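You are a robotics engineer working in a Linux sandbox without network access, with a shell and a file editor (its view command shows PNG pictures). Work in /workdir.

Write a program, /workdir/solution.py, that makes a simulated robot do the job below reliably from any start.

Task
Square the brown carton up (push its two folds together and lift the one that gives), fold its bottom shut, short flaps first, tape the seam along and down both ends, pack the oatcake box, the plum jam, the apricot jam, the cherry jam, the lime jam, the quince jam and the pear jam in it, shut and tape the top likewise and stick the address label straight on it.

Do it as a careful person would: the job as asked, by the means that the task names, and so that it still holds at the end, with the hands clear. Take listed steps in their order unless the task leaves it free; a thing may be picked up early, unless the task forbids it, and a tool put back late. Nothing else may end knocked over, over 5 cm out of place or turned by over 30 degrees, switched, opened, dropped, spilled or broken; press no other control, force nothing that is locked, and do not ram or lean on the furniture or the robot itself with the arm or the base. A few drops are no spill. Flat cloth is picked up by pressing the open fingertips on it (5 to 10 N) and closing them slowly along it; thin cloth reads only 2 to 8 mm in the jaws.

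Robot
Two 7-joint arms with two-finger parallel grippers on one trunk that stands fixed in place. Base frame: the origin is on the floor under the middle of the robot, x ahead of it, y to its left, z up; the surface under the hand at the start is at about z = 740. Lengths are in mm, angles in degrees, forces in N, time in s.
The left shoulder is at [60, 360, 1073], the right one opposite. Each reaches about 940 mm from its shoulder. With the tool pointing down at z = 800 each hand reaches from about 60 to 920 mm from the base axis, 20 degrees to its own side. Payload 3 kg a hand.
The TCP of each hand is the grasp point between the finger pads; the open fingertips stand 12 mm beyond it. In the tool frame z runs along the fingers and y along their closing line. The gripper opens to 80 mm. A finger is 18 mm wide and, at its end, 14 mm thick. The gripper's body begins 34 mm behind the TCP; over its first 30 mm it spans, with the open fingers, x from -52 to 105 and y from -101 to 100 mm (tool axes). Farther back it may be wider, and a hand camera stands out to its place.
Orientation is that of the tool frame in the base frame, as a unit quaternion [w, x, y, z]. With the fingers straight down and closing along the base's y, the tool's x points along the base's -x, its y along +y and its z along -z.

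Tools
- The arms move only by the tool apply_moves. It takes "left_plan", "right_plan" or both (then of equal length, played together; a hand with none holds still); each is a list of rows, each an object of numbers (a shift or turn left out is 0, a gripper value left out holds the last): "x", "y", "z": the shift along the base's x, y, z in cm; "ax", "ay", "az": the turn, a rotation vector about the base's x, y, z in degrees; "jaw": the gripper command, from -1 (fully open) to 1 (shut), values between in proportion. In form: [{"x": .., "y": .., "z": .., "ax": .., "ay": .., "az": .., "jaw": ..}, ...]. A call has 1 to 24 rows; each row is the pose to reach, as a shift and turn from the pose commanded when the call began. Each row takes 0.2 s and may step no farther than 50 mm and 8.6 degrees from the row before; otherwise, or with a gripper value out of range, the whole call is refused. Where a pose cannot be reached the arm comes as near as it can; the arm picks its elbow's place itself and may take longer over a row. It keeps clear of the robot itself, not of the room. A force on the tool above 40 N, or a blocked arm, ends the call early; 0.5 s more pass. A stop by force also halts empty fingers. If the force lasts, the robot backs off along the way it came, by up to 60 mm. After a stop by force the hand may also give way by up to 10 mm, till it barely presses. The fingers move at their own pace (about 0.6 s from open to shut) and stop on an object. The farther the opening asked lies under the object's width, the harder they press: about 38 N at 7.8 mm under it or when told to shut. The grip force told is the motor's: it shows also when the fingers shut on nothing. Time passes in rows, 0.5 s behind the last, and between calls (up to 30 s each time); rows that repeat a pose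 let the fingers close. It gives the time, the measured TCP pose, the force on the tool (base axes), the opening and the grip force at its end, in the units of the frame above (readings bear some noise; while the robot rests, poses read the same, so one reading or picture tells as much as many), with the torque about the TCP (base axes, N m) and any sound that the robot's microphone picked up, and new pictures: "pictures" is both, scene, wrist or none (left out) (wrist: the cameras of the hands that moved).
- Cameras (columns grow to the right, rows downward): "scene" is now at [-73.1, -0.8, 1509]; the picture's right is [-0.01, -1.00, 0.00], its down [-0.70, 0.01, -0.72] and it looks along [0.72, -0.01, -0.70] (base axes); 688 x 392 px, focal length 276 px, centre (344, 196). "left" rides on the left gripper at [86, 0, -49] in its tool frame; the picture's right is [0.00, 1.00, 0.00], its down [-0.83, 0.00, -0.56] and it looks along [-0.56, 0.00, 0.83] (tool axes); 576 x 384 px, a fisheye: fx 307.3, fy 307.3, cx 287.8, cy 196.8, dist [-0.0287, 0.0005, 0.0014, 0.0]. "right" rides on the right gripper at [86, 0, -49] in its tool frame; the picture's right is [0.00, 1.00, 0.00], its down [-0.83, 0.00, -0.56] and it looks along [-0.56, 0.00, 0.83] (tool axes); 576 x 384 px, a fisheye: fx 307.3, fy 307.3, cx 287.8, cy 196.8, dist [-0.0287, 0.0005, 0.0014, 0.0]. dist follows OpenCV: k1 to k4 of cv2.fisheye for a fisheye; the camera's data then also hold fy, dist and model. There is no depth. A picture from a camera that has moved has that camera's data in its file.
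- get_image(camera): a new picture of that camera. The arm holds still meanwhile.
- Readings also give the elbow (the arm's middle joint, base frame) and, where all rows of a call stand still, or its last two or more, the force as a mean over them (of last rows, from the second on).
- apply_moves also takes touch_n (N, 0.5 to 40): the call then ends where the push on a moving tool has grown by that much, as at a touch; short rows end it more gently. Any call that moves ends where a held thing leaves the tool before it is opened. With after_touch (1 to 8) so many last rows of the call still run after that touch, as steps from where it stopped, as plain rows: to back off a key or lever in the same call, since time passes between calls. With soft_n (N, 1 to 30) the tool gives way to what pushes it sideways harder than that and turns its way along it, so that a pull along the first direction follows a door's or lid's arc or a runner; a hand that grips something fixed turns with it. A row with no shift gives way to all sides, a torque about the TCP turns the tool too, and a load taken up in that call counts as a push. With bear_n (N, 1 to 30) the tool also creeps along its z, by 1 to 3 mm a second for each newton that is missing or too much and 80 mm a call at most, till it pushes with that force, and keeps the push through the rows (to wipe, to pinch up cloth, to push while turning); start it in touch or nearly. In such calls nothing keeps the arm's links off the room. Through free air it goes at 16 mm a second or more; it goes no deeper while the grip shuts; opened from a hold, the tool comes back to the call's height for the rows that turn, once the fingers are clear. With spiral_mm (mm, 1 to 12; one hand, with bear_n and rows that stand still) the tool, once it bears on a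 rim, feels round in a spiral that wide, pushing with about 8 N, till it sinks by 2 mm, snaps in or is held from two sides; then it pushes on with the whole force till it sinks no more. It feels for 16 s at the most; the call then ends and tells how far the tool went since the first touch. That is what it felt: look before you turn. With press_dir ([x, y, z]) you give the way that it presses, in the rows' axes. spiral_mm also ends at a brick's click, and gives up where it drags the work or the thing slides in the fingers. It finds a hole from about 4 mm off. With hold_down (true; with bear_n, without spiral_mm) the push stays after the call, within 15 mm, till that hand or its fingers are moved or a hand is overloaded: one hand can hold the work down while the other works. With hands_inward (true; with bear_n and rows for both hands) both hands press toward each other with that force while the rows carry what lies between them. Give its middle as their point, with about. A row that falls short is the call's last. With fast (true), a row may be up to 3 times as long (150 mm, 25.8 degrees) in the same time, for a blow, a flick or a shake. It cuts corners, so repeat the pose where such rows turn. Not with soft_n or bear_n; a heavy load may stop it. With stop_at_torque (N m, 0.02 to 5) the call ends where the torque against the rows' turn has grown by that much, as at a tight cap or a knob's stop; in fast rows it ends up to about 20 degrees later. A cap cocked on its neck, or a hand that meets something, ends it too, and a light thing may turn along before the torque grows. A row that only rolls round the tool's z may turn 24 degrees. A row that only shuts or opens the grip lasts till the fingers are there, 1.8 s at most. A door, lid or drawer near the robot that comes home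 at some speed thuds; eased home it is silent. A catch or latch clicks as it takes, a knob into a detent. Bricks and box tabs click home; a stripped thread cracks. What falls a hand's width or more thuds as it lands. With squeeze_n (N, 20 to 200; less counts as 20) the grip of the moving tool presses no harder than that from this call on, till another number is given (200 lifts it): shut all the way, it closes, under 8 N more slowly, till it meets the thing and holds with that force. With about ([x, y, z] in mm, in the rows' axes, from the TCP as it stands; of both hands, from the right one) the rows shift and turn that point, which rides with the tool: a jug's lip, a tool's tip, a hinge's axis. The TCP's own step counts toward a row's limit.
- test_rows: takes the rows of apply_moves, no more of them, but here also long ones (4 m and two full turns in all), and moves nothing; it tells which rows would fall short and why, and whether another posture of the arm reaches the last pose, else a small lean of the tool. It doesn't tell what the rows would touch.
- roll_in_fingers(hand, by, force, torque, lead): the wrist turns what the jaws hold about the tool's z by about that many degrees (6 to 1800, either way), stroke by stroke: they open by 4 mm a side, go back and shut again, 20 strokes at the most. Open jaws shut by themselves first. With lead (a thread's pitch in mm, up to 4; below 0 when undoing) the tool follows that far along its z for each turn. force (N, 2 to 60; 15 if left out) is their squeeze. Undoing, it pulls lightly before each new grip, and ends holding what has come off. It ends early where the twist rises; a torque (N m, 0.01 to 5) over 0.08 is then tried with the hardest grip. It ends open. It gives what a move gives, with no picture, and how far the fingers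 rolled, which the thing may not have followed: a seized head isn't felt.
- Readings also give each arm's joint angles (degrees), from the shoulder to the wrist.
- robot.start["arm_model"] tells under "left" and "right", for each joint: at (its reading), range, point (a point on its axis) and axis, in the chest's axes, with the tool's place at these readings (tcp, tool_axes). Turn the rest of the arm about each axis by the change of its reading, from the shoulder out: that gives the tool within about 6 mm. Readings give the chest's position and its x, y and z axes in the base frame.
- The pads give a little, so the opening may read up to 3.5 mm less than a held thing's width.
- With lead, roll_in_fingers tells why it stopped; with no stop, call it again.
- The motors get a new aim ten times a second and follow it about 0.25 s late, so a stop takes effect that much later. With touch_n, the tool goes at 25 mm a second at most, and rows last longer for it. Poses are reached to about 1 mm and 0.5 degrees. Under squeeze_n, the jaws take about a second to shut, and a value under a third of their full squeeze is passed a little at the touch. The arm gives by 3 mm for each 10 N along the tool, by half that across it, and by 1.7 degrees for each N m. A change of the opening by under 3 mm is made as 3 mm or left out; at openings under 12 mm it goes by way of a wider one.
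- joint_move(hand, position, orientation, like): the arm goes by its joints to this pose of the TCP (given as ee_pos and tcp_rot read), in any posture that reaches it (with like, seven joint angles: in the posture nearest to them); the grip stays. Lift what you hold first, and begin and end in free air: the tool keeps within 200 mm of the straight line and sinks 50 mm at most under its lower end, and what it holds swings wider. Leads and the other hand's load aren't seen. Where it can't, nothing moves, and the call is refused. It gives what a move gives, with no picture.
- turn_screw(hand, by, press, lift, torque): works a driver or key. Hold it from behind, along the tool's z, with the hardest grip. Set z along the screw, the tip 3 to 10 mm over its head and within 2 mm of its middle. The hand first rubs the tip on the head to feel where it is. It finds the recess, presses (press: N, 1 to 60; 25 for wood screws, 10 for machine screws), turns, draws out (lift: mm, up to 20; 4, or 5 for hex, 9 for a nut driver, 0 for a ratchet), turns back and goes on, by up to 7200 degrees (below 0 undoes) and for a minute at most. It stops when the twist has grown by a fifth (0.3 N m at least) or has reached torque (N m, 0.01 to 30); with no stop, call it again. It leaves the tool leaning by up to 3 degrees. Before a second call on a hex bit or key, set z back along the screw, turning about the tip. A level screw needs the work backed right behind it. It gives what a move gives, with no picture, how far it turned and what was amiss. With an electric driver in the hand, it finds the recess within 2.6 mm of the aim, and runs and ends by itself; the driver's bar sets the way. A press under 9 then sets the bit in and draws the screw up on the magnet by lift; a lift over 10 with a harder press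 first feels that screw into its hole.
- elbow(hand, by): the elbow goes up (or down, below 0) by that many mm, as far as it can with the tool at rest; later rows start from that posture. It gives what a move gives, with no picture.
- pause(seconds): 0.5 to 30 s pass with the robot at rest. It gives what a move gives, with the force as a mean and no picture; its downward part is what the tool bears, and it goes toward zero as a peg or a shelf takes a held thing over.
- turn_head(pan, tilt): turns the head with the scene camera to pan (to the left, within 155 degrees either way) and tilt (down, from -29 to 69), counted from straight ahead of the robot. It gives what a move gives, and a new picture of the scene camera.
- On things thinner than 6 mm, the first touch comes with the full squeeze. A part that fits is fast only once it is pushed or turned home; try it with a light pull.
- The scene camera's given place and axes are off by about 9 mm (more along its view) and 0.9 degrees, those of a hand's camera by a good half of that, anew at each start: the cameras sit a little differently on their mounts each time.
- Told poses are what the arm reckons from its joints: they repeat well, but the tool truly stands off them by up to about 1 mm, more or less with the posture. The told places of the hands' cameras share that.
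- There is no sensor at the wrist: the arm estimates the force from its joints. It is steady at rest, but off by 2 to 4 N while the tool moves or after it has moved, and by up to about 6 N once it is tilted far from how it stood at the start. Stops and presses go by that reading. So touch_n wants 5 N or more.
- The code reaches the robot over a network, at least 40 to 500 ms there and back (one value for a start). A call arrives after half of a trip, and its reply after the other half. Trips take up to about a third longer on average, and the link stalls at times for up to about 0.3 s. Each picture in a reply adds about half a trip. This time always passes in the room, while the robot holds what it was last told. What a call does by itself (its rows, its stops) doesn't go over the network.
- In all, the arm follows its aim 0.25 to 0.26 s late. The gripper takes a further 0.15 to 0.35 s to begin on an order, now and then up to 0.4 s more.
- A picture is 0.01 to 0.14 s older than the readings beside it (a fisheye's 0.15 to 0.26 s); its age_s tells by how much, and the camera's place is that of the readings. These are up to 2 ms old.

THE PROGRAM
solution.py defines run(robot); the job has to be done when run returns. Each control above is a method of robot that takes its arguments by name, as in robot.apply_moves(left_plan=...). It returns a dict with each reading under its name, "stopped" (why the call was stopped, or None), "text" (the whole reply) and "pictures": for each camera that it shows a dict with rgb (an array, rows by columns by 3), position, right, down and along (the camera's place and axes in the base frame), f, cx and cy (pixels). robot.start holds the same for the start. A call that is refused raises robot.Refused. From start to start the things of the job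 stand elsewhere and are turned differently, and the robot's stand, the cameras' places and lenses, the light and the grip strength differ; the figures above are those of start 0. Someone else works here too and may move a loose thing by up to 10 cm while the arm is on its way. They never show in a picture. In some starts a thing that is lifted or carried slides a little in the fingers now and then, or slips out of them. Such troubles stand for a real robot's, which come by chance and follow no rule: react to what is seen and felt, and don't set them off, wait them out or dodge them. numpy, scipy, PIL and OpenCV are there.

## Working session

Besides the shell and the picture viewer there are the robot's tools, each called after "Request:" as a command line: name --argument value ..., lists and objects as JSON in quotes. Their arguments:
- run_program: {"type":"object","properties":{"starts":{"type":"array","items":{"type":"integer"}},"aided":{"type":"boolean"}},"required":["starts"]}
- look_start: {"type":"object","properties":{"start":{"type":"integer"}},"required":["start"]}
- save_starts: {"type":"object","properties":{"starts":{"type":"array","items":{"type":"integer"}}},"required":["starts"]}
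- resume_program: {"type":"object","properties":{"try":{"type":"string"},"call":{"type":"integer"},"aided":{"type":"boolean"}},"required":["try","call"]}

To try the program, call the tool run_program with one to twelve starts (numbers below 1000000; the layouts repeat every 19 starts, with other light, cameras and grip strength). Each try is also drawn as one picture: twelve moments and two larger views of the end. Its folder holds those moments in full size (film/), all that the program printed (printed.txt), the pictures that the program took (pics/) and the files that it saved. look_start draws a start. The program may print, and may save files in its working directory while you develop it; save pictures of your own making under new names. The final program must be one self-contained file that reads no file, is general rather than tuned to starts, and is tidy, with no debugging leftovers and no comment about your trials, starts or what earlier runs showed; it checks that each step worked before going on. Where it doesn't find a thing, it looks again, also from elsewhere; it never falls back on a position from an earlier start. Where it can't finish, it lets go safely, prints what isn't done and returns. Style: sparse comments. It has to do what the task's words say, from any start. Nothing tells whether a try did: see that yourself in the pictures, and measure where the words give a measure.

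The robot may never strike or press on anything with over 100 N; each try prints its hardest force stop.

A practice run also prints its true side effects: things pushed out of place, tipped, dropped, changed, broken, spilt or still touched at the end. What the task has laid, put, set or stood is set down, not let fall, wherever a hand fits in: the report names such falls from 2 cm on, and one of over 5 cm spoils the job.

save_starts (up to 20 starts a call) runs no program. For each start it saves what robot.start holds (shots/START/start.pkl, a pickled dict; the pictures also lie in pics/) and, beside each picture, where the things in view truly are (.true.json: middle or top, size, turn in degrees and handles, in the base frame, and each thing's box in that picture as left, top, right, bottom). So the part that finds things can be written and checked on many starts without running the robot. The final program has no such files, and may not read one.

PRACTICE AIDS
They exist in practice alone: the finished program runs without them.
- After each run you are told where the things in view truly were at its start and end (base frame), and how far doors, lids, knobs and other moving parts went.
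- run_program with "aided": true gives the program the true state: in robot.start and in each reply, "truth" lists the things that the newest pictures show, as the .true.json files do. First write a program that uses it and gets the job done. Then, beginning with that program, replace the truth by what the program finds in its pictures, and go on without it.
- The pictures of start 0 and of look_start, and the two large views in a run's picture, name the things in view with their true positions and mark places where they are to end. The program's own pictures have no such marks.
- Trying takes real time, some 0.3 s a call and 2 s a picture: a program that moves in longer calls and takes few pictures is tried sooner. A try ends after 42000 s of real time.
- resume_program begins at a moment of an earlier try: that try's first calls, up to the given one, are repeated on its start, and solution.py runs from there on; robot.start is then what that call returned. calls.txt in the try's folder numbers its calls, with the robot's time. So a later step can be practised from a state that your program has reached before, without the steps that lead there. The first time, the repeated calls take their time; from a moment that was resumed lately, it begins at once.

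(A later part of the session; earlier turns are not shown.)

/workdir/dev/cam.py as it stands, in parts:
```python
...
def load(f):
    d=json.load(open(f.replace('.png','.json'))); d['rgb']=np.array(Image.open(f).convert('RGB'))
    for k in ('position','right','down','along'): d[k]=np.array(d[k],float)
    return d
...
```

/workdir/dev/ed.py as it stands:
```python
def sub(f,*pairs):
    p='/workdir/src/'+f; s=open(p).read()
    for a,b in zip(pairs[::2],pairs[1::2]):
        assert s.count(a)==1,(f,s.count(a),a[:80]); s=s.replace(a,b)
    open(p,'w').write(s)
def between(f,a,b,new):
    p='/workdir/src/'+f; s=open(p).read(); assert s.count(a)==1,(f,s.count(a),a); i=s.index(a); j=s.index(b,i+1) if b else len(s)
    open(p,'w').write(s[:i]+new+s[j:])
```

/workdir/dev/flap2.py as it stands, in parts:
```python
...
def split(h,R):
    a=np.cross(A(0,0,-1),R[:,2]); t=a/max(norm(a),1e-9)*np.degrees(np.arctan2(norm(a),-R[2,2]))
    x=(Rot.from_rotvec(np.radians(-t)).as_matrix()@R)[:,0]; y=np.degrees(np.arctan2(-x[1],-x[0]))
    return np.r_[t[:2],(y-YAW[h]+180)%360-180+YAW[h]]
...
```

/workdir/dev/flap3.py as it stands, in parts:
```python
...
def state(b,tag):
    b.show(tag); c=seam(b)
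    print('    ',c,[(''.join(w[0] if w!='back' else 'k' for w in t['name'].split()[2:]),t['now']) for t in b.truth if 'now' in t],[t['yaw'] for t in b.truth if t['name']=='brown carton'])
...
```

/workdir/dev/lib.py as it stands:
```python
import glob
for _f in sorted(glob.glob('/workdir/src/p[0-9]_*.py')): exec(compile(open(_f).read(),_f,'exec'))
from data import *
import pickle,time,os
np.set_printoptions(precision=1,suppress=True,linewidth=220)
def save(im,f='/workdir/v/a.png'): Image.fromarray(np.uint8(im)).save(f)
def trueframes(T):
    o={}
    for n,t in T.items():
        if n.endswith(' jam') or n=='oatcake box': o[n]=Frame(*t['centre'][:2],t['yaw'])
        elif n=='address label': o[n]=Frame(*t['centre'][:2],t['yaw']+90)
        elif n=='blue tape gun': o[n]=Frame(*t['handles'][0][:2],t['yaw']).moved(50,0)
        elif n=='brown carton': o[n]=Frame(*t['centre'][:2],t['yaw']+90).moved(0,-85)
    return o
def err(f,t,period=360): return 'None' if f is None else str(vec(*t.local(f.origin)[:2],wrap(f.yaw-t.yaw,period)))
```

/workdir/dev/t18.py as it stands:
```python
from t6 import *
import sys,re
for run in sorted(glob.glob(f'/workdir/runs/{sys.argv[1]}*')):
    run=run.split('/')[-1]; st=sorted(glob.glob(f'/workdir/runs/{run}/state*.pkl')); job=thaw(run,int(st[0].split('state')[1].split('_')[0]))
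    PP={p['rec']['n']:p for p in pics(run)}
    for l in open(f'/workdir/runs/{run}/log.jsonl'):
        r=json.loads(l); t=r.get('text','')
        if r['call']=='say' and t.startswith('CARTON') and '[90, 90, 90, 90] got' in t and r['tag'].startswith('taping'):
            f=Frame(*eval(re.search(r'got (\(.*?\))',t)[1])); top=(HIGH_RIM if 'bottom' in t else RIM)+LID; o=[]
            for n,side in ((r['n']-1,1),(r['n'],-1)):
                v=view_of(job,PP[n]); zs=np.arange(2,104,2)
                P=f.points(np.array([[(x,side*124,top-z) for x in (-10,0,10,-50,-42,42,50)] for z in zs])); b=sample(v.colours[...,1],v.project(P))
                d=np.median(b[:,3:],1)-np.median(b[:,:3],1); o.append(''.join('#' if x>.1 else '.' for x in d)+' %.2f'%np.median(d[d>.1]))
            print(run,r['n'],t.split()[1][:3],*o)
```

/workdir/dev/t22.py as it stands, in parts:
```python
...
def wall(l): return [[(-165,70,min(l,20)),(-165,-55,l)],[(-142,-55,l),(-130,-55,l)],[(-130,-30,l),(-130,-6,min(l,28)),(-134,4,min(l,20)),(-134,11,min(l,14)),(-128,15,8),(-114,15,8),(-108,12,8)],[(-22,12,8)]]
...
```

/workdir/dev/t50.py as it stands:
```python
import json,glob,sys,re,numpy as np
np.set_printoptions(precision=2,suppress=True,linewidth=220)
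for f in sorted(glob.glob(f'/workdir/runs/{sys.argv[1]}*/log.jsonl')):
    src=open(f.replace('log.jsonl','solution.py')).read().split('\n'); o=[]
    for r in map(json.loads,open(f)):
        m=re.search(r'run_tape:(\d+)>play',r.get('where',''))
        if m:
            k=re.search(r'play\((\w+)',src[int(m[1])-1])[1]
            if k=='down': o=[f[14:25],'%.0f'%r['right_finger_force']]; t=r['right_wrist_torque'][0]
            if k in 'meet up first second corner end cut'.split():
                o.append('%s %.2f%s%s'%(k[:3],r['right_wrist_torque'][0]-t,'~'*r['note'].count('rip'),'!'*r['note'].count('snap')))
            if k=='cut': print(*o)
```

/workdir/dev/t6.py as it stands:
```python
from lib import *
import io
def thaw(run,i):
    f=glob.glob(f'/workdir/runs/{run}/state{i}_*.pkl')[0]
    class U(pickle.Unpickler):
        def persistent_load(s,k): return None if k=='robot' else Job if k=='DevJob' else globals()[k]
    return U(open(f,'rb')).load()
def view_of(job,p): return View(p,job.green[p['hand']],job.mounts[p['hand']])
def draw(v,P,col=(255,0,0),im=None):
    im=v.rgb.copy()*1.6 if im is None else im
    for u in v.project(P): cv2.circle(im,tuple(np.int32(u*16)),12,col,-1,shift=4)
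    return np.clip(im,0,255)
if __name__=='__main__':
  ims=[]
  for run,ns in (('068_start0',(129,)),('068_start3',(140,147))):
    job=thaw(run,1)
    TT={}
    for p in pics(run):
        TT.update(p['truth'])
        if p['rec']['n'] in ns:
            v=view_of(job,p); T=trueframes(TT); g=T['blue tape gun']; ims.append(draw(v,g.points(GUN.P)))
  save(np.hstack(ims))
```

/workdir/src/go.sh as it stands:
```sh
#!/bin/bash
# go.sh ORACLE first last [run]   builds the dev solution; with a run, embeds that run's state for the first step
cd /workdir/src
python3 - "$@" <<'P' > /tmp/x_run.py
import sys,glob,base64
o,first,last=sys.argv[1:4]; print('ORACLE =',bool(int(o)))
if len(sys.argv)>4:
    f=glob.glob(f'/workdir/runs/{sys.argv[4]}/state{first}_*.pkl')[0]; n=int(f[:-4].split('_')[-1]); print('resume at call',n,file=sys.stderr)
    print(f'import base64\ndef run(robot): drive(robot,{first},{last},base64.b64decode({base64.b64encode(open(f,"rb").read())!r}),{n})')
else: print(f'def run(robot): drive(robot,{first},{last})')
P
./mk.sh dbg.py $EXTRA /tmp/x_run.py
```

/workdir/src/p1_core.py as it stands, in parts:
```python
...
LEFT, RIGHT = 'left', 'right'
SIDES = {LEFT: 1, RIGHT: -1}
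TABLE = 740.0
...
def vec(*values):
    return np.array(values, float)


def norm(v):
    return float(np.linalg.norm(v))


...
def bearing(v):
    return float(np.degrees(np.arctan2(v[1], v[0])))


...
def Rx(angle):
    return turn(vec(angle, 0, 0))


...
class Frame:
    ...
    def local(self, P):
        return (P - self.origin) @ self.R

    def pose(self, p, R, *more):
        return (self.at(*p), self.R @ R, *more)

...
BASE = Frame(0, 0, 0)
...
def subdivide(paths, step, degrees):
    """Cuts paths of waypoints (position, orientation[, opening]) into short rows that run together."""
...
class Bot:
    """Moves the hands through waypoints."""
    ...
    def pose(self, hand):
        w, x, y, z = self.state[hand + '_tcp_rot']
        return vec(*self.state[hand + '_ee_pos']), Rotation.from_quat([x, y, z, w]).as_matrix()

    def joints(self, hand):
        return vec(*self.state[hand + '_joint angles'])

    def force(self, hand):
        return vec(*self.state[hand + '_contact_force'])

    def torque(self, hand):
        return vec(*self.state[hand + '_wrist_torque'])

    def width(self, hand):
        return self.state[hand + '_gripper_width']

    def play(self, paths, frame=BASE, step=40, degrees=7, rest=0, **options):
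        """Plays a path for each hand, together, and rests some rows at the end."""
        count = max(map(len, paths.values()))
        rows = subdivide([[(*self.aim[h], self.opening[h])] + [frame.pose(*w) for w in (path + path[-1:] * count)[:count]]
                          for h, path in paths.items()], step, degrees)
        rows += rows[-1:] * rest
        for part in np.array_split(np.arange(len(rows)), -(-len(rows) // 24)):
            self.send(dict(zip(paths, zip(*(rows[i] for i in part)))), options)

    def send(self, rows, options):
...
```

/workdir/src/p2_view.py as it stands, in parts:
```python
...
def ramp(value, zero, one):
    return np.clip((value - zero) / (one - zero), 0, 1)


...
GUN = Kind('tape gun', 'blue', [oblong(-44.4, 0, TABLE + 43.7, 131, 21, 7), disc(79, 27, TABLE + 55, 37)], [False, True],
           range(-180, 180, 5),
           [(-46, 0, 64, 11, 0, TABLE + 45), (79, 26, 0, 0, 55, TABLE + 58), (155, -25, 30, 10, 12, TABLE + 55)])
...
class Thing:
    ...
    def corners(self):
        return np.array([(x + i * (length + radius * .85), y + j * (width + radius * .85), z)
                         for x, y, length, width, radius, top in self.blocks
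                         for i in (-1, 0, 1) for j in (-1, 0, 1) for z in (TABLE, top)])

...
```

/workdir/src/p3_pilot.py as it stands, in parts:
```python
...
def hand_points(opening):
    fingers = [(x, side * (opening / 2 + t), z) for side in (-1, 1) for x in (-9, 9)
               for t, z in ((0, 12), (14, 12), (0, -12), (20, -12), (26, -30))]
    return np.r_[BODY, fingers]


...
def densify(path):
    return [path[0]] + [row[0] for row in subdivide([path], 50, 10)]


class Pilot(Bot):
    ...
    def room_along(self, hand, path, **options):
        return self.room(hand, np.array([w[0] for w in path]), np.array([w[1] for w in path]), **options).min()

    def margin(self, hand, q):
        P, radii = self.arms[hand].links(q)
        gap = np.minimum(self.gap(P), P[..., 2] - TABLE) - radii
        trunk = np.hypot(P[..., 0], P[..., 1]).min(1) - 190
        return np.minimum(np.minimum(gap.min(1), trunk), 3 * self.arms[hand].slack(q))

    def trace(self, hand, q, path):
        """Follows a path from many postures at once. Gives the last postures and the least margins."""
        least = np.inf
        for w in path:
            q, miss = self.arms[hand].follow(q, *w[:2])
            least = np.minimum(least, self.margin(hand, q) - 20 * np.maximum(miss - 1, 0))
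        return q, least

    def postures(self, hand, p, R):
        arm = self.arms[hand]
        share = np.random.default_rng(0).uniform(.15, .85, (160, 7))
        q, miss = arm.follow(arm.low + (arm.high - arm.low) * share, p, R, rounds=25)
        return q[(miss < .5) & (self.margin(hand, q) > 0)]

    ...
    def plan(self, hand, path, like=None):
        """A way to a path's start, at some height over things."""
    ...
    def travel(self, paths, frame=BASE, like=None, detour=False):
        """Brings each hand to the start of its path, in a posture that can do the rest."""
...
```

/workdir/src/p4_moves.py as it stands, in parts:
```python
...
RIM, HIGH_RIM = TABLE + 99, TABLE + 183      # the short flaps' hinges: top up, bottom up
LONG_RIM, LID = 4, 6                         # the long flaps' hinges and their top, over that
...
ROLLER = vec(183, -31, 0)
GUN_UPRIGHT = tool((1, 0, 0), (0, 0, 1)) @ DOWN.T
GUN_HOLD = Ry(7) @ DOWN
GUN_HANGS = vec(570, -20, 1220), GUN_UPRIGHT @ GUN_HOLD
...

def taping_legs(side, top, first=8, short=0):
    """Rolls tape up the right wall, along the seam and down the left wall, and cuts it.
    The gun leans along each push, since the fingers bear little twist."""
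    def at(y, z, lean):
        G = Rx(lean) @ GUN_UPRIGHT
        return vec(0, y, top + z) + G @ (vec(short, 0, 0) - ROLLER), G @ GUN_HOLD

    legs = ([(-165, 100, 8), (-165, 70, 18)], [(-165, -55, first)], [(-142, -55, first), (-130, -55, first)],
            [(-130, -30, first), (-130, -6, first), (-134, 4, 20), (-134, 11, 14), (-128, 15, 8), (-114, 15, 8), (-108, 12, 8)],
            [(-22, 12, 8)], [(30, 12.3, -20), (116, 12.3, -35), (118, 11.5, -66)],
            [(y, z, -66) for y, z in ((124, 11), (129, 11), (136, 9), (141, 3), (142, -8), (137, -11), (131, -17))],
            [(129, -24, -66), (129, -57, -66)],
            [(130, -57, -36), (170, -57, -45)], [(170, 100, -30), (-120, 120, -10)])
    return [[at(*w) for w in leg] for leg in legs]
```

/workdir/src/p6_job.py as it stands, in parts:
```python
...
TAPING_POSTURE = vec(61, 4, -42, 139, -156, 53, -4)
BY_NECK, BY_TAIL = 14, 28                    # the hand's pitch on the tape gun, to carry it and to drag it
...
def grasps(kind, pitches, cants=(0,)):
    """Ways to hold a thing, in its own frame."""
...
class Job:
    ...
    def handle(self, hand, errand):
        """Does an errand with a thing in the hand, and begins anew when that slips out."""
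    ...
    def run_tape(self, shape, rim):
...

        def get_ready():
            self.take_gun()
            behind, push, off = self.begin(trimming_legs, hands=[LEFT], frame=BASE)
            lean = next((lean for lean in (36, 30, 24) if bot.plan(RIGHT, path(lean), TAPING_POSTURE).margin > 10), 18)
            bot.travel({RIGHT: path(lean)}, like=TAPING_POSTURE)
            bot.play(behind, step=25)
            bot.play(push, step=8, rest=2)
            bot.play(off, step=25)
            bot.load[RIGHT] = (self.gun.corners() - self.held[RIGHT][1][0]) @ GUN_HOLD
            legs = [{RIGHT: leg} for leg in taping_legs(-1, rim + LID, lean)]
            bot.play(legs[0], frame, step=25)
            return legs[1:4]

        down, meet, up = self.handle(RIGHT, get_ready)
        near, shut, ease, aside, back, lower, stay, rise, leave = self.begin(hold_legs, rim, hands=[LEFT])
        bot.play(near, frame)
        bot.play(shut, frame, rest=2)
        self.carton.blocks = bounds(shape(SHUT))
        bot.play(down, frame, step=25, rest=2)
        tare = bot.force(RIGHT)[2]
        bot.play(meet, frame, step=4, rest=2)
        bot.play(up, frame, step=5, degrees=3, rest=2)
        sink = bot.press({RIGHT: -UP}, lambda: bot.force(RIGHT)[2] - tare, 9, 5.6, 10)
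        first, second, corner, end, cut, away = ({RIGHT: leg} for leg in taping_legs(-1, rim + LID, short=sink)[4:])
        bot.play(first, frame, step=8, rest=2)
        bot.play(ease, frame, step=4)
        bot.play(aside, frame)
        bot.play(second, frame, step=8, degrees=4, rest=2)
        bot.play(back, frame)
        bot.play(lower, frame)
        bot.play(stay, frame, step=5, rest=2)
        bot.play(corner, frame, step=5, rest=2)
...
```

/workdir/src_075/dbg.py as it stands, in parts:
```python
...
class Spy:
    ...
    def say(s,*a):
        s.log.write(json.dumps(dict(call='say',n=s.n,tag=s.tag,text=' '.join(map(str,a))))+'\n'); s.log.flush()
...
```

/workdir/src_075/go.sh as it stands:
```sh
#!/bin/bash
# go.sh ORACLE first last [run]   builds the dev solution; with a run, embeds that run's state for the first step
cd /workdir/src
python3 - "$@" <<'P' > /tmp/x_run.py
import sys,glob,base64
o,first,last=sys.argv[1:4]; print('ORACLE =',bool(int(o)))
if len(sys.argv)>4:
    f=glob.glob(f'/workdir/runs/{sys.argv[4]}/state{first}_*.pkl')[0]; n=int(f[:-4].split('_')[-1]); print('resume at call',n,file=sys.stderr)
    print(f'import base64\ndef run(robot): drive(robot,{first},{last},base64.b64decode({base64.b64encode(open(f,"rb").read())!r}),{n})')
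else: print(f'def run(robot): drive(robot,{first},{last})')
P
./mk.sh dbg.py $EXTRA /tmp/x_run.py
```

```bash
cd /workdir/dev; cat > t51.py <<'E'
from t6 import *
import re
def legs(top, first, last, deep=57):
    def at(y, z, lean):
        G = Rx(lean) @ GUN_UPRIGHT
        return vec(0, y, top + z) + G @ (-ROLLER), G @ GUN_HOLD
    L = ([(-165, 100, 8), (-165, 70, 18)], [(-165, -55, first)], [(-142, -55, first), (-130, -55, first)],
            [(-130, -30, first), (-130, -6, first), (-134, 4, 20), (-134, 11, 14), (-128, 15, 8), (-114, 15, 8), (-108, 12, 8)],
            [(-22, 12, 8)], [(30, 12.3, -20), (116, 12.3, -35), (118, 11.5, -66)],
            [(y, z, last) for y, z in ((124, 11), (129, 11), (136, 9), (141, 3), (142, -8), (137, -11), (131, -17))],
            [(129, -24, last), (129, -deep, last)],
            [(130, -57, -36), (170, -57, -45)], [(170, 100, -30), (-120, 120, -10)])
    return [at(*w) for leg in L for w in leg]
done={}
for f in sorted(glob.glob('/workdir/runs/0[789]*/state5_*.pkl'),reverse=True):
    run=f.split('/')[3]; n=int(run.split('start')[1])%19
    if n not in done: done[n]=run
for n,run in sorted(done.items()):
    try: job=thaw(run,5)
    except Exception as e: print(n,run,'x'); continue
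    bot=job.bot; Q=bot.postures(RIGHT,*GUN_HANGS); Q=Q[np.linalg.norm(Q-TAPING_POSTURE,axis=1)<120]
    bot.load[RIGHT]=(job.gun.corners()-grasps(GUN,[BY_NECK])[0][0])@GUN_HOLD
    bot.things=[job.label]
    o=[]
    for rim in HIGH_RIM,RIM:
        for first,last in (36,-66),(45,-72),(50,-76),(55,-80):
            path=[GUN_HANGS]+[job.work.pose(*w) for w in legs(rim+LID,first,last)]
            m=bot.trace(RIGHT,Q,densify(path))[1].max()
            low=min((p+np.r_[hand_points(22),bot.load[RIGHT]]@R.T)[:,2].min() for p,R in path)-TABLE
            o.append('%4.0f %3.0f %3.0f |'%(m,bot.room_along(RIGHT,path,opening=22),low))
    print('%2d'%n,'%.0f %.0f %.0f'%(job.work.x,job.work.y,job.work.yaw),*o)
E
OMP_NUM_THREADS=1 python3 t51.py
```

```text
 0 617 -26 -10   42 154 109 |   37 150 101 |   35 141  91 |   32 133  82 |   40 110  25 |   35 102  17 |   30  94   7 |    5  87  -2 |
 1 617 -26 -10   43 152 109 |   37 149 101 |   35 140  91 |   32 132  82 |   40 108  25 |   35 100  17 |   30  93   7 |    5  86  -2 |
 2 616 -25 -10   43 155 109 |   37 151 101 |   35 143  91 |   33 135  82 |   40 111  25 |   35 104  17 |   30  97   7 |    5  89  -2 |
 3 622 -29 -10   40 222 109 |   35 200 101 |   33 186  91 |   31 173  82 |   40 188  25 |   36 178  17 |   28 172   7 |    1 168  -2 |
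 4 622 -29 -10   40 153 109 |   35 143 101 |   33 136  91 |   31 123  82 |   40 123  25 |   35  97  17 |   29  80   7 |    2  64  -2 |
 6 617 -26 -10   42 153 109 |   37 149 101 |   35 141  91 |   32 133  82 |   40 109  25 |   35 102  17 |   30  94   7 |    6  87  -2 |
 7 617 -26 -10   42 195 109 |   37 185 101 |   35 177  91 |   33 166  82 |   40 147  25 |   35 134  17 |   31 128   7 |    6 122  -2 |
 8 617 -26 -10   43 124 109 |   37 101 101 |   34  87  91 |   32  74  82 |   40 124  25 |   35 101  17 |   30  87   7 |    5  74  -2 |
 9 622 -29 -10   40 152 109 |   35 147 101 |   33 139  91 |   31 131  82 |   40 107  25 |   36  99  17 |   29  90   7 |    2  83  -2 |
10 622 -29 -10   40 151 109 |   35 147 101 |   33 138  91 |   31 130  82 |   40 106  25 |   36  98  17 |   27  90   7 |   -0  82  -2 |
11 672 -40 -7   17 107 109 |   15  88 101 |   14  73  91 |   14  61  82 |   23 107  25 |   22  88  17 |   -2  73   7 | -114  61  -2 |
12 617 -26 -10   42 153 109 |   37 150 101 |   35 141  91 |   32 134  82 |   40 110  25 |   35 102  17 |   30  95   7 |    6  87  -2 |
13 622 -29 -10   40 123 109 |   34 100 101 |   33  86  91 |   31  73  82 |   40 123  25 |   36 100  17 |   28  86   7 |    2  73  -2 |
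14 622 -29 -10   40 170 109 |   35 150 101 |   33 136  91 |   31 123  82 |   40 127  25 |   36 112  17 |   28 104   7 |    1  97  -2 |
15 672 -59 -10   24 143 109 |   22 120 101 |   21 106  91 |   21  93  82 |   30 143  25 |   24 120  17 |   -2 106   7 | -116  93  -2 |
16 617 -26 -10   42 154 109 |   37 150 101 |   35 141  91 |   33 133  82 |   40 110  25 |   35 102  17 |   31  95   7 |    6  87  -2 |
17 622 -29 -10   40 173 109 |   35 150 101 |   33 136  91 |   31 123  82 |   40 160  25 |   36 150  17 |   28 136   7 |    1 123  -2 |
18 617 -26 -10   42 162 109 |   37 156 101 |   35 147  91 |   32 139  82 |   40 119  25 |   35 107  17 |   31  98   7 |    6  90  -2 |
```

```bash
cd /workdir/dev; cat > e.py <<'E'
from ed import *
sub('p4_moves.py','''def taping_legs(side, top, first=8, short=0):''','''def taping_legs(side, top, first, short=0):''',
'''    legs = ([(-165, 100, 8), (-165, 70, 18)],''','''    last = np.interp(first, (36, 50), (-66, -75))
    legs = ([(-165, 100, 8), (-165, 70, 18)],''',
'''[(y, z, -66) for y, z in ((124, 11)''','''[(y, z, last) for y, z in ((124, 11)''',
'''[(129, -24, -66), (129, -57, -66)],''','''[(129, -24, last), (129, -57, last)],''')
sub('p6_job.py','''            lean = next((lean for lean in (36, 30, 24) if bot.plan(RIGHT, path(lean), TAPING_POSTURE).margin > 10), 18)
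''','''            leans = np.arange(np.interp(bot.squeeze(RIGHT), (24, 34), (50, 36)), 20, -5)
            lean = next((lean for lean in leans if bot.plan(RIGHT, path(lean), TAPING_POSTURE).margin > 10), 18)
''','''            legs = [{RIGHT: leg} for leg in taping_legs(-1, rim + LID, lean)]
            bot.play(legs[0], frame, step=25)
            return legs[1:4]

        down, meet, up = self.handle(RIGHT, get_ready)
''','''            bot.play({RIGHT: taping_legs(-1, rim + LID, lean)[0]}, frame, step=25)
            return lean

        lean = self.handle(RIGHT, get_ready)
        down, meet, up = ({RIGHT: leg} for leg in taping_legs(-1, rim + LID, lean)[1:4])
''','taping_legs(-1, rim + LID, short=sink)[4:]','taping_legs(-1, rim + LID, lean, sink)[4:]')
sub('p1_core.py','''    def play(self, paths''','''    def squeeze(self, hand):
        return self.state[hand + '_finger_force']

    def play(self, paths''')
E
python3 e.py; cd ../src; grep -n "torque(" p*.py; ./go.sh 0 5 99 090_start50
```

```text
p1_core.py:223:    def torque(self, hand):resume at call 169
```

Request:
resume_program --try "090_start50" --call 169 --aided true

```text
start 50: the program ran to its end; ended at 1277 s after 403 calls; force stops 0; side effects: none; picture: runs/091_start50/film.png
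truly, at the start (base frame, mm): oatcake box middle [806.0, 414.0, 770.0], turned 142.0 degrees; brown carton inside top [675.0, 70.0, 828.0], turned -90.0 degrees; plum jam middle [901.0, 144.0, 772.0], turned -10.0 degrees; apricot jam middle [560.0, 375.0, 772.0], turned -144.0 degrees; cherry jam middle [750.0, 246.0, 772.0], turned -175.0 degrees; lime jam middle [560.0, -296.0, 772.0], turned 59.0 degrees; quince jam middle [558.0, -387.0, 772.0], turned 37.0 degrees; pear jam middle [690.0, -287.0, 772.0], turned -75.0 degrees; address label middle [845.0, 295.0, 815.0], turned -90.0 degrees; brown carton back bottom flap middle [626.0, -100.0, 752.0], turned to 0.0 degrees (shut 90.0, open 0.0); brown carton back wall middle [720.0, -100.0, 752.0], turned to 178.0 degrees (shut 90.0, open 0.0); brown carton front bottom flap middle [626.0, 70.0, 742.0], turned to 0.0 degrees (shut 90.0, open 0.0); brown carton left bottom flap middle [630.0, 105.0, 749.0], turned to 0.0 degrees (shut 90.0, open 0.0); brown carton back top flap middle [814.0, -100.0, 752.0], turned to 0.0 degrees (shut 90.0, open 0.0); brown carton left wall middle [720.0, 105.0, 749.0], turned to 2.0 degrees (shut 90.0, open 0.0); brown carton front top flap middle [814.0, 70.0, 742.0], turned to 0.0 degrees (shut 90.0, open 0.0)
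truly, at the end (base frame, mm): brown carton middle [703.0, -41.0, 792.0], turned -100.0 degrees; address label middle [661.0, -37.0, 845.0], turned 169.0 degrees; brown carton right top flap middle [604.0, -103.0, 839.0], turned to 89.9 degrees (shut 90.0, open 0.0); brown carton right wall middle [596.0, -146.0, 792.0], turned to 89.9 degrees (shut 90.0, open 0.0); brown carton left top flap middle [632.0, 51.0, 839.0], turned to 89.9 degrees (shut 90.0, open 0.0); brown carton left wall middle [639.0, 94.0, 792.0], turned to 89.9 degrees (shut 90.0, open 0.0); brown carton front top flap middle [661.0, -34.0, 843.0], turned to 90.2 degrees (shut 90.0, open 0.0); brown carton back top flap middle [575.0, -18.0, 843.0], turned to 90.2 degrees (shut 90.0, open 0.0); brown carton back wall middle [532.0, -11.0, 792.0], turned to 90.1 degrees (shut 90.0, open 0.0); blue tape gun middle [838.0, -369.0, 769.0], turned 11.0 degrees; label feeder middle [871.0, 295.0, 777.0], turned -90.0 degrees
truly, parts that move: brown carton back bottom flap turns from 90 (shut) to 0 (open) degrees: 0 at the start, 0 to 90.3 on the way, 90 at the end; brown carton back wall turns from 90 (shut) to 0 (open) degrees: 178 at the start, 45 to 178 on the way, 90.1 at the end; brown carton front bottom flap turns from 90 (shut) to 0 (open) degrees: 0 at the start, 0 to 90.3 on the way, 90 at the end; brown carton left bottom flap turns from 90 (shut) to 0 (open) degrees: 0 at the start, 0 to 101.5 on the way, 89.7 at the end; brown carton back top flap turns from 90 (shut) to 0 (open) degrees: 0 at the start, -38.9 to 90.3 on the way, 90.2 at the end; brown carton left wall turns from 90 (shut) to 0 (open) degrees: 2 at the start, 2 to 135 on the way, 89.9 at the end; brown carton front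 top flap turns from 90 (shut) to 0 (open) degrees: 0 at the start, -41.9 to 90.3 on the way, 90.2 at the end; brown carton left top flap turns from 90 (shut) to 0 (open) degrees: 0 at the start, -111.9 to 101.6 on the way, 89.9 at the end
done 572 1058
```

```bash
cd /workdir/dev; python3 t50.py 091; python3 t49.py 091; python3 t18.py 091 2>/dev/null; grep -n "interp(first" ../src/p4_moves.py
```

```text
091_start50 20 mee -0.47 up -0.34~ up -0.07 up 0.50~ fir 0.57~~ sec -0.25~~ sec -0.29~~ sec -0.33 cor 0.78~ end 0.71~ cut 0.70
091_start50 20 mee -0.47 up -0.34~ up -0.07 up 0.50~ fir 0.57~~ sec -0.25~~ sec -0.29~~ sec -0.33 cor 0.78~ end 0.71~ cut 0.70 cut 0.47
091_start50 20 mee -0.50 up -0.02 up 0.37~ fir 0.41~~~ sec -0.47~~ sec -0.33~~ sec -0.06 cor 0.54~ end 0.50 cut 0.26
091_start50 20 mee -0.43~ up -0.45~! up -0.10 up 0.45~ fir 0.47~~~ sec -0.37~~ sec -0.28~~ sec -0.06 cor 0.79~ end 0.57~~! cut 0.67
091_start50 20 mee -0.43~ up -0.45~! up -0.10 up 0.45~ fir 0.47~~~ sec -0.37~~ sec -0.28~~ sec -0.06 cor 0.79~ end 0.57~~! cut 0.67 cut 0.28
091_start50 bot grip 20 z 968 meet 5.8 up 3.9 | top 10.1 7.6 12.7 5.9 | corner 4.3 end 2.2 | w 23.0 23.2 24.3 torque [-0.47 -0.08  0.05] []
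091_start50 top grip 20 z 955 meet 3.6 up 0.3 | top 6.5 6.6 10.3 2.1 | corner 4.4 end 2.5 | w 22.2 23.4 24.2 torque [-0.5  -0.12 -0.16] []
091_start50 top grip 20 z 884 meet 6.6 up 5.4 | top 11.3 9.4 13.1 4.0 | corner 4.6 end 3.6 | w 22.7 23.4 24.3 torque [-0.43 -0.07  0.06] ['up', 'end']
091_start50 221 bot #############################...................... 0.55 ###################................................ 0.52
091_start50 473 top ##########...........############################## 0.38 ..............................##################### 0.36
091_start50 530 top ################################################### 0.38 ###################..############################## 0.39
210:    last = np.interp(first, (36, 50), (-66, -75))
```

View /workdir/runs/091_start50/film.png

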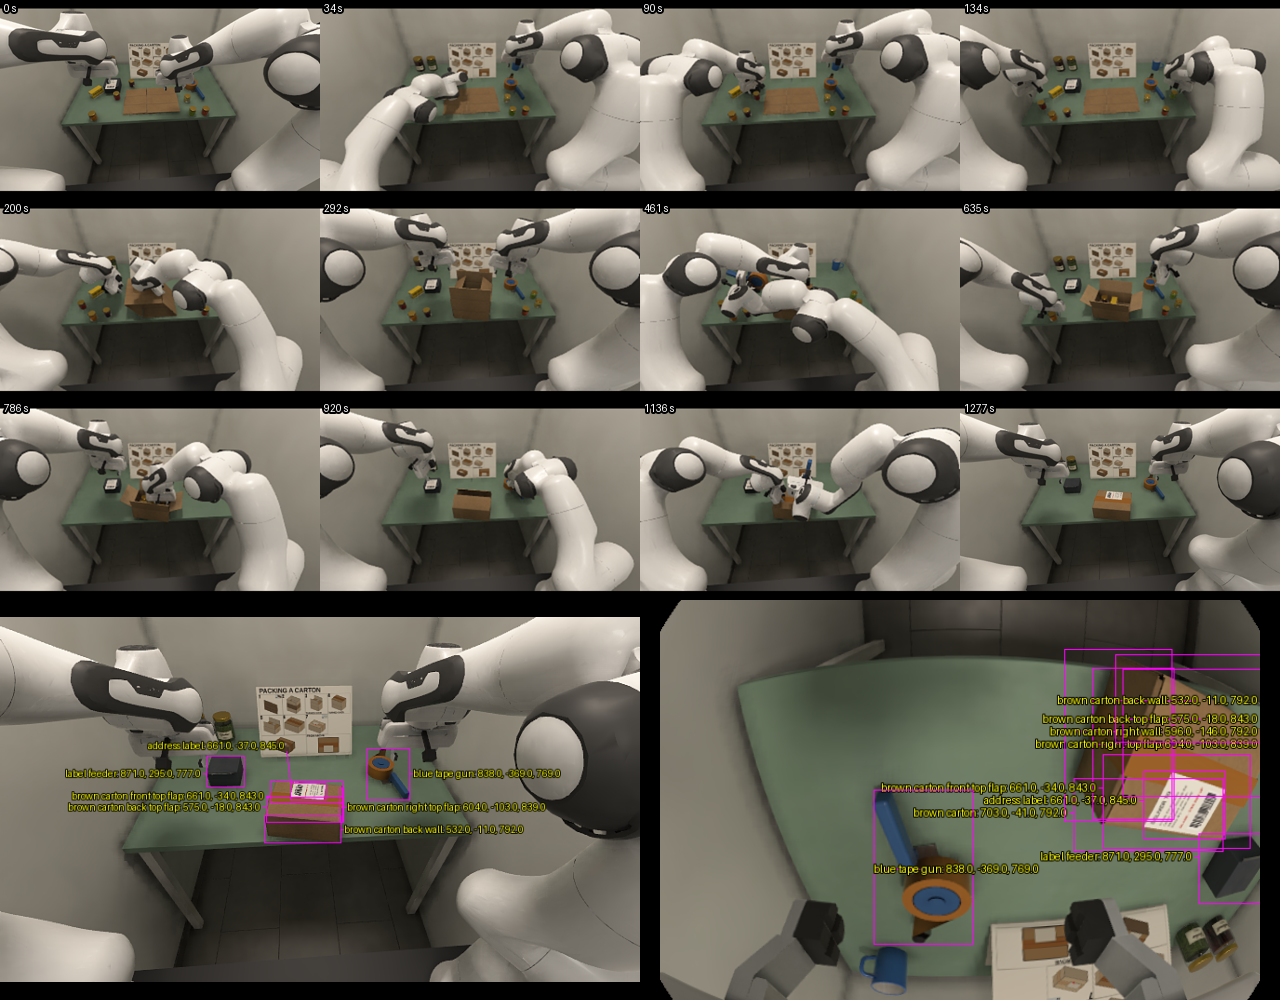

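```bash
cd /workdir/dev; cat > t52.py <<'E'
from t6 import *
for run in ('091_start50','090_start48','090_start59'):
    job=thaw(run,10); bot=job.bot
    rs=[r for r in map(json.loads,open(f'/workdir/runs/{run}/log.jsonl')) if r['tag']=='taping the top' and 'right_ee_pos' in r]
    i=next(i for i,r in enumerate(rs) if 'get_ready' in r['where'] and 'travel' in r['where'] and 'take_gun' not in r['where'] and 'begin' not in r['where'])
    bot.state=rs[i-1]; bot.aim={h:bot.pose(h) for h in SIDES}; bot.things.remove(job.gun)
    g=grasps(GUN,[BY_NECK])[0]; bot.load[RIGHT]=(job.gun.corners()-g[0])@g[1]
    job.carton.frame=job.work
    print(run,bot.joints(RIGHT),bot.margin(RIGHT,bot.joints(RIGHT)[None]),[r['where'][-40:] for r in rs[i:i+3]])
    Q=bot.postures(RIGHT,*GUN_HANGS); Q=Q[np.linalg.norm(Q-TAPING_POSTURE,axis=1)<120]
    for lean in 50,36,24,18:
        path=[GUN_HANGS]+[job.work.pose(*w) for w in sum(taping_legs(-1,RIM+LID,lean),[])]
        w=bot.plan(RIGHT,path,TAPING_POSTURE); print('  ',lean,round(w.margin,1),round(w.plain,1),len(w.arc),len(w.postures),'path only',bot.trace(RIGHT,Q,densify(path))[1].max().round(1))
E
OMP_NUM_THREADS=1 python3 t52.py
```

```text
091_start50 [ 23.8  48.9 -32.4  89.1  41.9  40.  -38.4] [144.4] ['8>travel:758>change_posture:782>play:239', 'vel:758>change_posture:785>reposture:297', ':1410>get_ready:1698>travel:767>play:239']
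   50 9.4 -3142.3 0 5 path only 31.6
   36 7.3 -3142.3 0 5 path only 40.2
   24 7.3 -3142.3 0 5 path only 46.2
   18 7.3 -3142.3 0 5 path only 46.2
090_start48 [ 21.4  46.6 -29.   91.7  38.5  37.7 -36.5] [143.5] ['3>travel:755>change_posture:779>play:236', '3>travel:755>change_posture:779>play:236', 'vel:755>change_posture:782>reposture:294']
   50 5.7 -3965.2 29 5 path only 31.6
   36 5.7 -3689.9 29 5 path only 39.8
   24 4.6 -3689.9 29 5 path only 44.3
   18 4.6 -3689.9 29 5 path only 46.2
090_start59 [ 27.5  49.7 -37.   90.7  47.5  40.9 -41.2] [146.] ['3>travel:755>change_posture:779>play:236', 'vel:755>change_posture:782>reposture:294', ':1406>get_ready:1693>travel:764>play:236']
   50 8.0 -2991.9 0 5 path only 32.2
   36 8.0 -2991.9 0 5 path only 39.7
   24 8.0 -2991.9 0 5 path only 46.2
   18 8.0 -2991.9 0 5 path only 46.2
```

```bash
cd /workdir/dev; cat > e.py <<'E'
from ed import *
sub('p6_job.py','''        def get_ready():
''','''        def lean_from(postures):
            leans = np.arange(np.interp(bot.squeeze(RIGHT), (24, 34), (50, 36)), 20, -5)
            return next((lean for lean in leans if (bot.trace(RIGHT, postures, densify(path(lean)))[1] > 10).any()), 18)

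        def get_ready():
''','''            leans = np.arange(np.interp(bot.squeeze(RIGHT), (24, 34), (50, 36)), 20, -5)
            lean = next((lean for lean in leans if bot.plan(RIGHT, path(lean), TAPING_POSTURE).margin > 10), 18)
            bot.travel({RIGHT: path(lean)}, like=TAPING_POSTURE)
''','''            bot.travel({RIGHT: path(lean_from(bot.postures(RIGHT, *GUN_HANGS)))}, like=TAPING_POSTURE)
            lean = lean_from(bot.joints(RIGHT)[None])
''')
E
python3 e.py; cd ../src; cat > x_fine.py <<'E'
_play=Bot.play
def play(s,paths,frame=BASE,step=40,degrees=7,rest=0,**o):
    fr=traceback.extract_stack()[-2]
    if fr.name=='run_tape' and any(f'play({k},' in fr.line for k in ('meet','up','corner','end')) or fr.name=='run_tape' and not fr.line and list(paths)==[RIGHT] and step in (4,5):
        rows=subdivide([[(*s.aim[RIGHT],s.opening[RIGHT])]+[frame.pose(*w) for w in paths[RIGHT]]],step,degrees)
        for i in range(0,len(rows),2):
            s.send({RIGHT:[r[0] for r in rows[i:i+2]]},{})
            p,R=s.pose(RIGHT); G=R@GUN_HOLD.T; c=frame.local(p+G@ROLLER)
            s.robot.say('FINE',np.round(c-(0,0,HIGH_RIM+LID),1),'lean',round(bearing((frame.R.T@-G[:,0])[[2,1]]*(1,-1))),'F',np.round(frame.R.T@s.force(RIGHT),1),'T %.2f'%s.torque(RIGHT)[0],'w',s.width(RIGHT),'rip'*s.state['text'].count('rip,'[:3]+' ') if 0 else [l for l in s.state['text'].split('\n') if 'heard' in l])
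        return
    _play(s,paths,frame,step,degrees,rest,**o)
Bot.play=play
E
EXTRA=x_fine.py ./go.sh 0 5 5 090_start50
```

```text
resume at call 169
```

Request:
resume_program --try "090_start50" --call 169 --aided true

```text
start 50: the program ran to its end; ended at 523 s after 90 calls; force stops 0; side effects: none; picture: runs/092_start50/film.png
truly, at the start (base frame, mm): oatcake box middle [806.0, 414.0, 770.0], turned 142.0 degrees; brown carton inside top [675.0, 70.0, 828.0], turned -90.0 degrees; plum jam middle [901.0, 144.0, 772.0], turned -10.0 degrees; apricot jam middle [560.0, 375.0, 772.0], turned -144.0 degrees; cherry jam middle [750.0, 246.0, 772.0], turned -175.0 degrees; lime jam middle [560.0, -296.0, 772.0], turned 59.0 degrees; quince jam middle [558.0, -387.0, 772.0], turned 37.0 degrees; pear jam middle [690.0, -287.0, 772.0], turned -75.0 degrees; address label middle [845.0, 295.0, 815.0], turned -90.0 degrees; brown carton back bottom flap middle [626.0, -100.0, 752.0], turned to 0.0 degrees (shut 90.0, open 0.0); brown carton back wall middle [720.0, -100.0, 752.0], turned to 178.0 degrees (shut 90.0, open 0.0); brown carton front bottom flap middle [626.0, 70.0, 742.0], turned to 0.0 degrees (shut 90.0, open 0.0); brown carton left bottom flap middle [630.0, 105.0, 749.0], turned to 0.0 degrees (shut 90.0, open 0.0); brown carton back top flap middle [814.0, -100.0, 752.0], turned to 0.0 degrees (shut 90.0, open 0.0); brown carton left wall middle [720.0, 105.0, 749.0], turned to 2.0 degrees (shut 90.0, open 0.0); brown carton front top flap middle [814.0, 70.0, 742.0], turned to 0.0 degrees (shut 90.0, open 0.0)
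truly, at the end (base frame, mm): brown carton middle [533.0, -8.0, 876.0], turned -101.0 degrees; oatcake box middle [806.0, 414.0, 770.0], turned 142.0 degrees; brown carton inside top [618.0, -25.0, 921.0], turned -101.0 degrees; plum jam middle [584.0, 287.0, 772.0], turned 15.0 degrees; apricot jam middle [560.0, 375.0, 772.0], turned -144.0 degrees; cherry jam middle [668.0, 477.0, 772.0], turned -175.0 degrees; lime jam middle [718.0, -503.0, 772.0], turned 64.0 degrees; quince jam middle [558.0, -387.0, 772.0], turned 37.0 degrees; pear jam middle [622.0, -503.0, 772.0], turned -75.0 degrees; address label middle [845.0, 295.0, 815.0], turned -90.0 degrees; brown carton left wall middle [642.0, 94.0, 876.0], turned to 89.9 degrees (shut 90.0, open 0.0); brown carton left bottom flap middle [633.0, 52.0, 923.0], turned to 89.9 degrees (shut 90.0, open 0.0); brown carton right wall middle [594.0, -145.0, 876.0], turned to 89.9 degrees (shut 90.0, open 0.0); brown carton right bottom flap middle [602.0, -102.0, 923.0], turned to 89.9 degrees (shut 90.0, open 0.0); brown carton front bottom flap middle [575.0, -17.0, 927.0], turned to 90.2 degrees (shut 90.0, open 0.0); brown carton back bottom flap middle [661.0, -34.0, 927.0], turned to 90.2 degrees (shut 90.0, open 0.0)
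truly, parts that move: brown carton back bottom flap turns from 90 (shut) to 0 (open) degrees: 0 at the start, 0 to 90.3 on the way, 90.2 at the end; brown carton back wall turns from 90 (shut) to 0 (open) degrees: 178 at the start, 90.1 to 178 on the way, 90.1 at the end; brown carton front bottom flap turns from 90 (shut) to 0 (open) degrees: 0 at the start, 0 to 90.3 on the way, 90.2 at the end; brown carton left bottom flap turns from 90 (shut) to 0 (open) degrees: 0 at the start, 0 to 90 on the way, 89.9 at the end; brown carton back top flap turns from 90 (shut) to 0 (open) degrees: 0 at the start, 0 to 0.5 on the way, 0.5 at the end; brown carton left wall turns from 90 (shut) to 0 (open) degrees: 2 at the start, 2 to 89.9 on the way, 89.9 at the end; brown carton front top flap turns from 90 (shut) to 0 (open) degrees: 0 at the start, 0 to 0 on the way, 0 at the end; brown carton right bottom flap turns from 90 (shut) to 0 (open) degrees: 86.8 at the start, 86.7 to 90 on the way, 89.9 at the end
done 259 222
```

```bash
cd /workdir/dev; grep FINE ../runs/092_start50/log.jsonl | python3 -c "
import sys,json
for l in sys.stdin: print(json.loads(l)['text'][5:])"; python3 t18.py 092 2>/dev/null
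```

```text
[  -0.3 -157.5  -54.9] lean 50 F [ 3.7 -2.7 -2.8] T -0.07 w 22.1 []
[   0.5 -149.7  -55.5] lean 50 F [ 3.7 -3.8 -2.9] T -0.21 w 22.1 []
[  -0.4 -141.8  -55.1] lean 50 F [ 2.5 -3.9 -2. ] T -0.15 w 22.1 []
[   0.7 -137.3  -57.4] lean 49 F [ 2. -9. -2.] T -0.56 w 22.2 []
[   1.  -133.1  -58. ] lean 49 F [ 3.7 -8.3 -2.2] T -0.62 w 22.9 []
[   0.7 -132.7  -49. ] lean 49 F [ 2.7 -6.  -4. ] T -0.50 w 23.0 []
[   0.7 -132.6  -40.7] lean 49 F [ 3.  -5.9 -3.3] T -0.44 w 23.0 []
[   0.7 -132.4  -32.4] lean 49 F [ 3.1 -5.  -4.3] T -0.45 w 23.0 []
[   0.5 -132.4  -22.6] lean 49 F [ 3.2 -5.3 -4.5] T -0.43 w 23.0 []
[  -0.3 -132.3  -13.4] lean 49 F [ 3.4 -6.4 -3.6] T -0.53 w 23.0 []
[   0.8 -131.8   -7.9] lean 48 F [ 3.4 -6.6 -3.5] T -0.48 w 23.0 []
[   1.5 -130.8   -8.9] lean 45 F [ 2.5 -8.5 -3.1] T -0.63 w 23.0 ['heard: rip']
[   1.1 -129.6   -7.4] lean 42 F [ 2.6 -6.6 -3.6] T -0.51 w 23.2 []
[   0.7 -129.2   -7.7] lean 39 F [ 2.5 -5.5 -2.7] T -0.46 w 23.2 []
[   0.6 -129.2   -7. ] lean 37 F [ 4.1 -5.3 -3.3] T -0.31 w 23.2 []
[   0.4 -129.4   -6.4] lean 34 F [ 2.9 -5.6 -3.9] T -0.23 w 23.0 []
[   0.5 -129.7   -4.2] lean 31 F [ 3.4 -4.9 -3.7] T -0.30 w 23.0 []
[   1.3 -130.4   -2.7] lean 28 F [ 2.1 -5.1 -2.6] T -0.20 w 22.7 []
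[   0.2 -131.7   -1.2] lean 25 F [ 1.9 -5.9 -3.7] T -0.30 w 22.6 []
[   1.2 -132.7    1.4] lean 23 F [ 2.9 -5.2 -2.7] T -0.24 w 22.6 []
[   0.5 -133.9    5. ] lean 20 F [ 2.3 -4.8 -3. ] T -0.05 w 22.2 []
[   1.  -133.3    7.6] lean 18 F [ 3.1 -2.7 -3.6] T -0.02 w 22.1 []
[   0.8 -134.6   10. ] lean 15 F [ 2.2 -3.1 -2. ] T 0.11 w 22.1 []
[   1.6 -132.8   12.1] lean 13 F [ 2.1 -3.4 -2.9] T -0.07 w 22.1 []
[   0.6 -129.9   14.1] lean 11 F [ 4.  -3.3 -1.9] T 0.16 w 22.1 []
[  -0.4 -128.7   14.6] lean 9 F [ 2.3 -2.7 -3.3] T -0.04 w 22.1 []
[  -0.1 -123.5   15.9] lean 8 F [ 2.1 -3.4 -2.7] T -0.02 w 22.1 []
[   0.6 -113.8   16.4] lean 8 F [ 2.3 -3.7 -1.1] T 0.19 w 22.1 []
[   2.  -105.7   15.9] lean 9 F [ 2.8 -4.7  6.2] T 0.39 w 22.1 ['heard: rip']
[  0.9 119.3  11.7] lean -69 F [ 2.2 -2.4  1.2] T -0.36 w 22.2 []
[  0.8 120.4  11.6] lean -71 F [ 3.4 -3.4  1.4] T -0.35 w 22.2 []
[  0.5 122.8  10.9] lean -74 F [ 4.2 -3.1  1.8] T -0.38 w 22.2 []
[ -0.1 130.2  10.5] lean -74 F [2.9 0.5 0.5] T -0.01 w 22.1 []
[  0.7 137.2   4.8] lean -74 F [ 2.4 -1.4 -2.1] T 0.23 w 22.1 []
[  0.4 142.4  -0.6] lean -74 F [ 2.  -1.8 -3.7] T 0.28 w 22.1 []
[  0.8 142.5  -5.7] lean -75 F [ 3.3 -3.1 -2.3] T 0.43 w 22.1 []
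[  0.6 140.5  -9.3] lean -75 F [ 2.8 -1.2 -3.3] T 0.50 w 22.1 []
[ -0.  136.  -15.3] lean -74 F [ 3.   2.7 -2.1] T 0.69 w 22.6 ['heard: rip']
[  0.1 133.6 -17.8] lean -74 F [ 3.4  2.2 -2.7] T 0.72 w 23.0 []
[  0.2 131.7 -25.1] lean -74 F [ 2.4  1.4 -1.3] T 0.69 w 23.5 ['heard: rip']
[  0.1 131.1 -34.7] lean -74 F [ 2.5  0.8 -2.1] T 0.54 w 23.7 []
[  0.3 131.  -44.1] lean -74 F [ 3.   1.2 -3.4] T 0.75 w 23.7 []
[  0.2 130.9 -52. ] lean -75 F [ 2.6  0.6 -2. ] T 0.71 w 23.7 []
[  0.4 131.  -57.9] lean -75 F [ 3.9  0.5 -2. ] T 0.69 w 23.7 []
092_start50 259 bot #############################...................... 0.54 ####################............................... 0.55
```

```bash
cd /workdir/dev; cat > e.py <<'E'
from ed import *
sub('p4_moves.py','''    The gun leans along each push, since the fingers bear little twist."""''',
'''    The gun leans along each push, since the fingers bear little twist. A far lean is for a weak grip,
    which gives way, so the roller then keeps moving into the wall."""''',
'''    last = np.interp(first, (36, 50), (-66, -75))
''','''    give = ramp(first, 36, 50)
    low, last = 6 * give - 55, -66 - 9 * give
''','''[(-165, -55, first)], [(-142, -55, first), (-130, -55, first)],
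            [(-130, -30, first), (-130, -6, first), (-134, 4, 20),''','''[(-165, low, first)], [(-142, low, first), (-130 - 2 * give, low, first)],
            [(3 * give - 130, -30, first), (5 * give - 130, -6, first), (-134, 4, 20),''',
'(129, -57, last)]','(129 - 4 * give, -57, last)]')
E
python3 e.py; cd ../src; sed -n '/^def taping_legs/,$p' p4_moves.py; ./go.sh 0 5 10 090_start50
```

```text
def taping_legs(side, top, first, short=0):
    """Rolls tape up the right wall, along the seam and down the left wall, and cuts it.
    The gun leans along each push, since the fingers bear little twist. A far lean is for a weak grip,
    which gives way, so the roller then keeps moving into the wall."""
    def at(y, z, lean):
        G = Rx(lean) @ GUN_UPRIGHT
        return vec(0, y, top + z) + G @ (vec(short, 0, 0) - ROLLER), G @ GUN_HOLD

    give = ramp(first, 36, 50)
    low, last = 6 * give - 55, -66 - 9 * give
    legs = ([(-165, 100, 8), (-165, 70, 18)], [(-165, low, first)], [(-142, low, first), (-130 - 2 * give, low, first)],
            [(3 * give - 130, -30, first), (5 * give - 130, -6, first), (-134, 4, 20), (-134, 11, 14), (-128, 15, 8), (-114, 15, 8), (-108, 12, 8)],
            [(-22, 12, 8)], [(30, 12.3, -20), (116, 12.3, -35), (118, 11.5, -66)],
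            [(y, z, last) for y, z in ((124, 11), (129, 11), (136, 9), (141, 3), (142, -8), (137, -11), (131, -17))],
            [(129, -24, last), (129 - 4 * give, -57, last)],
            [(130, -57, -36), (170, -57, -45)], [(170, 100, -30), (-120, 120, -10)])
    return [[at(*w) for w in leg] for leg in legs]

resume at call 169
```

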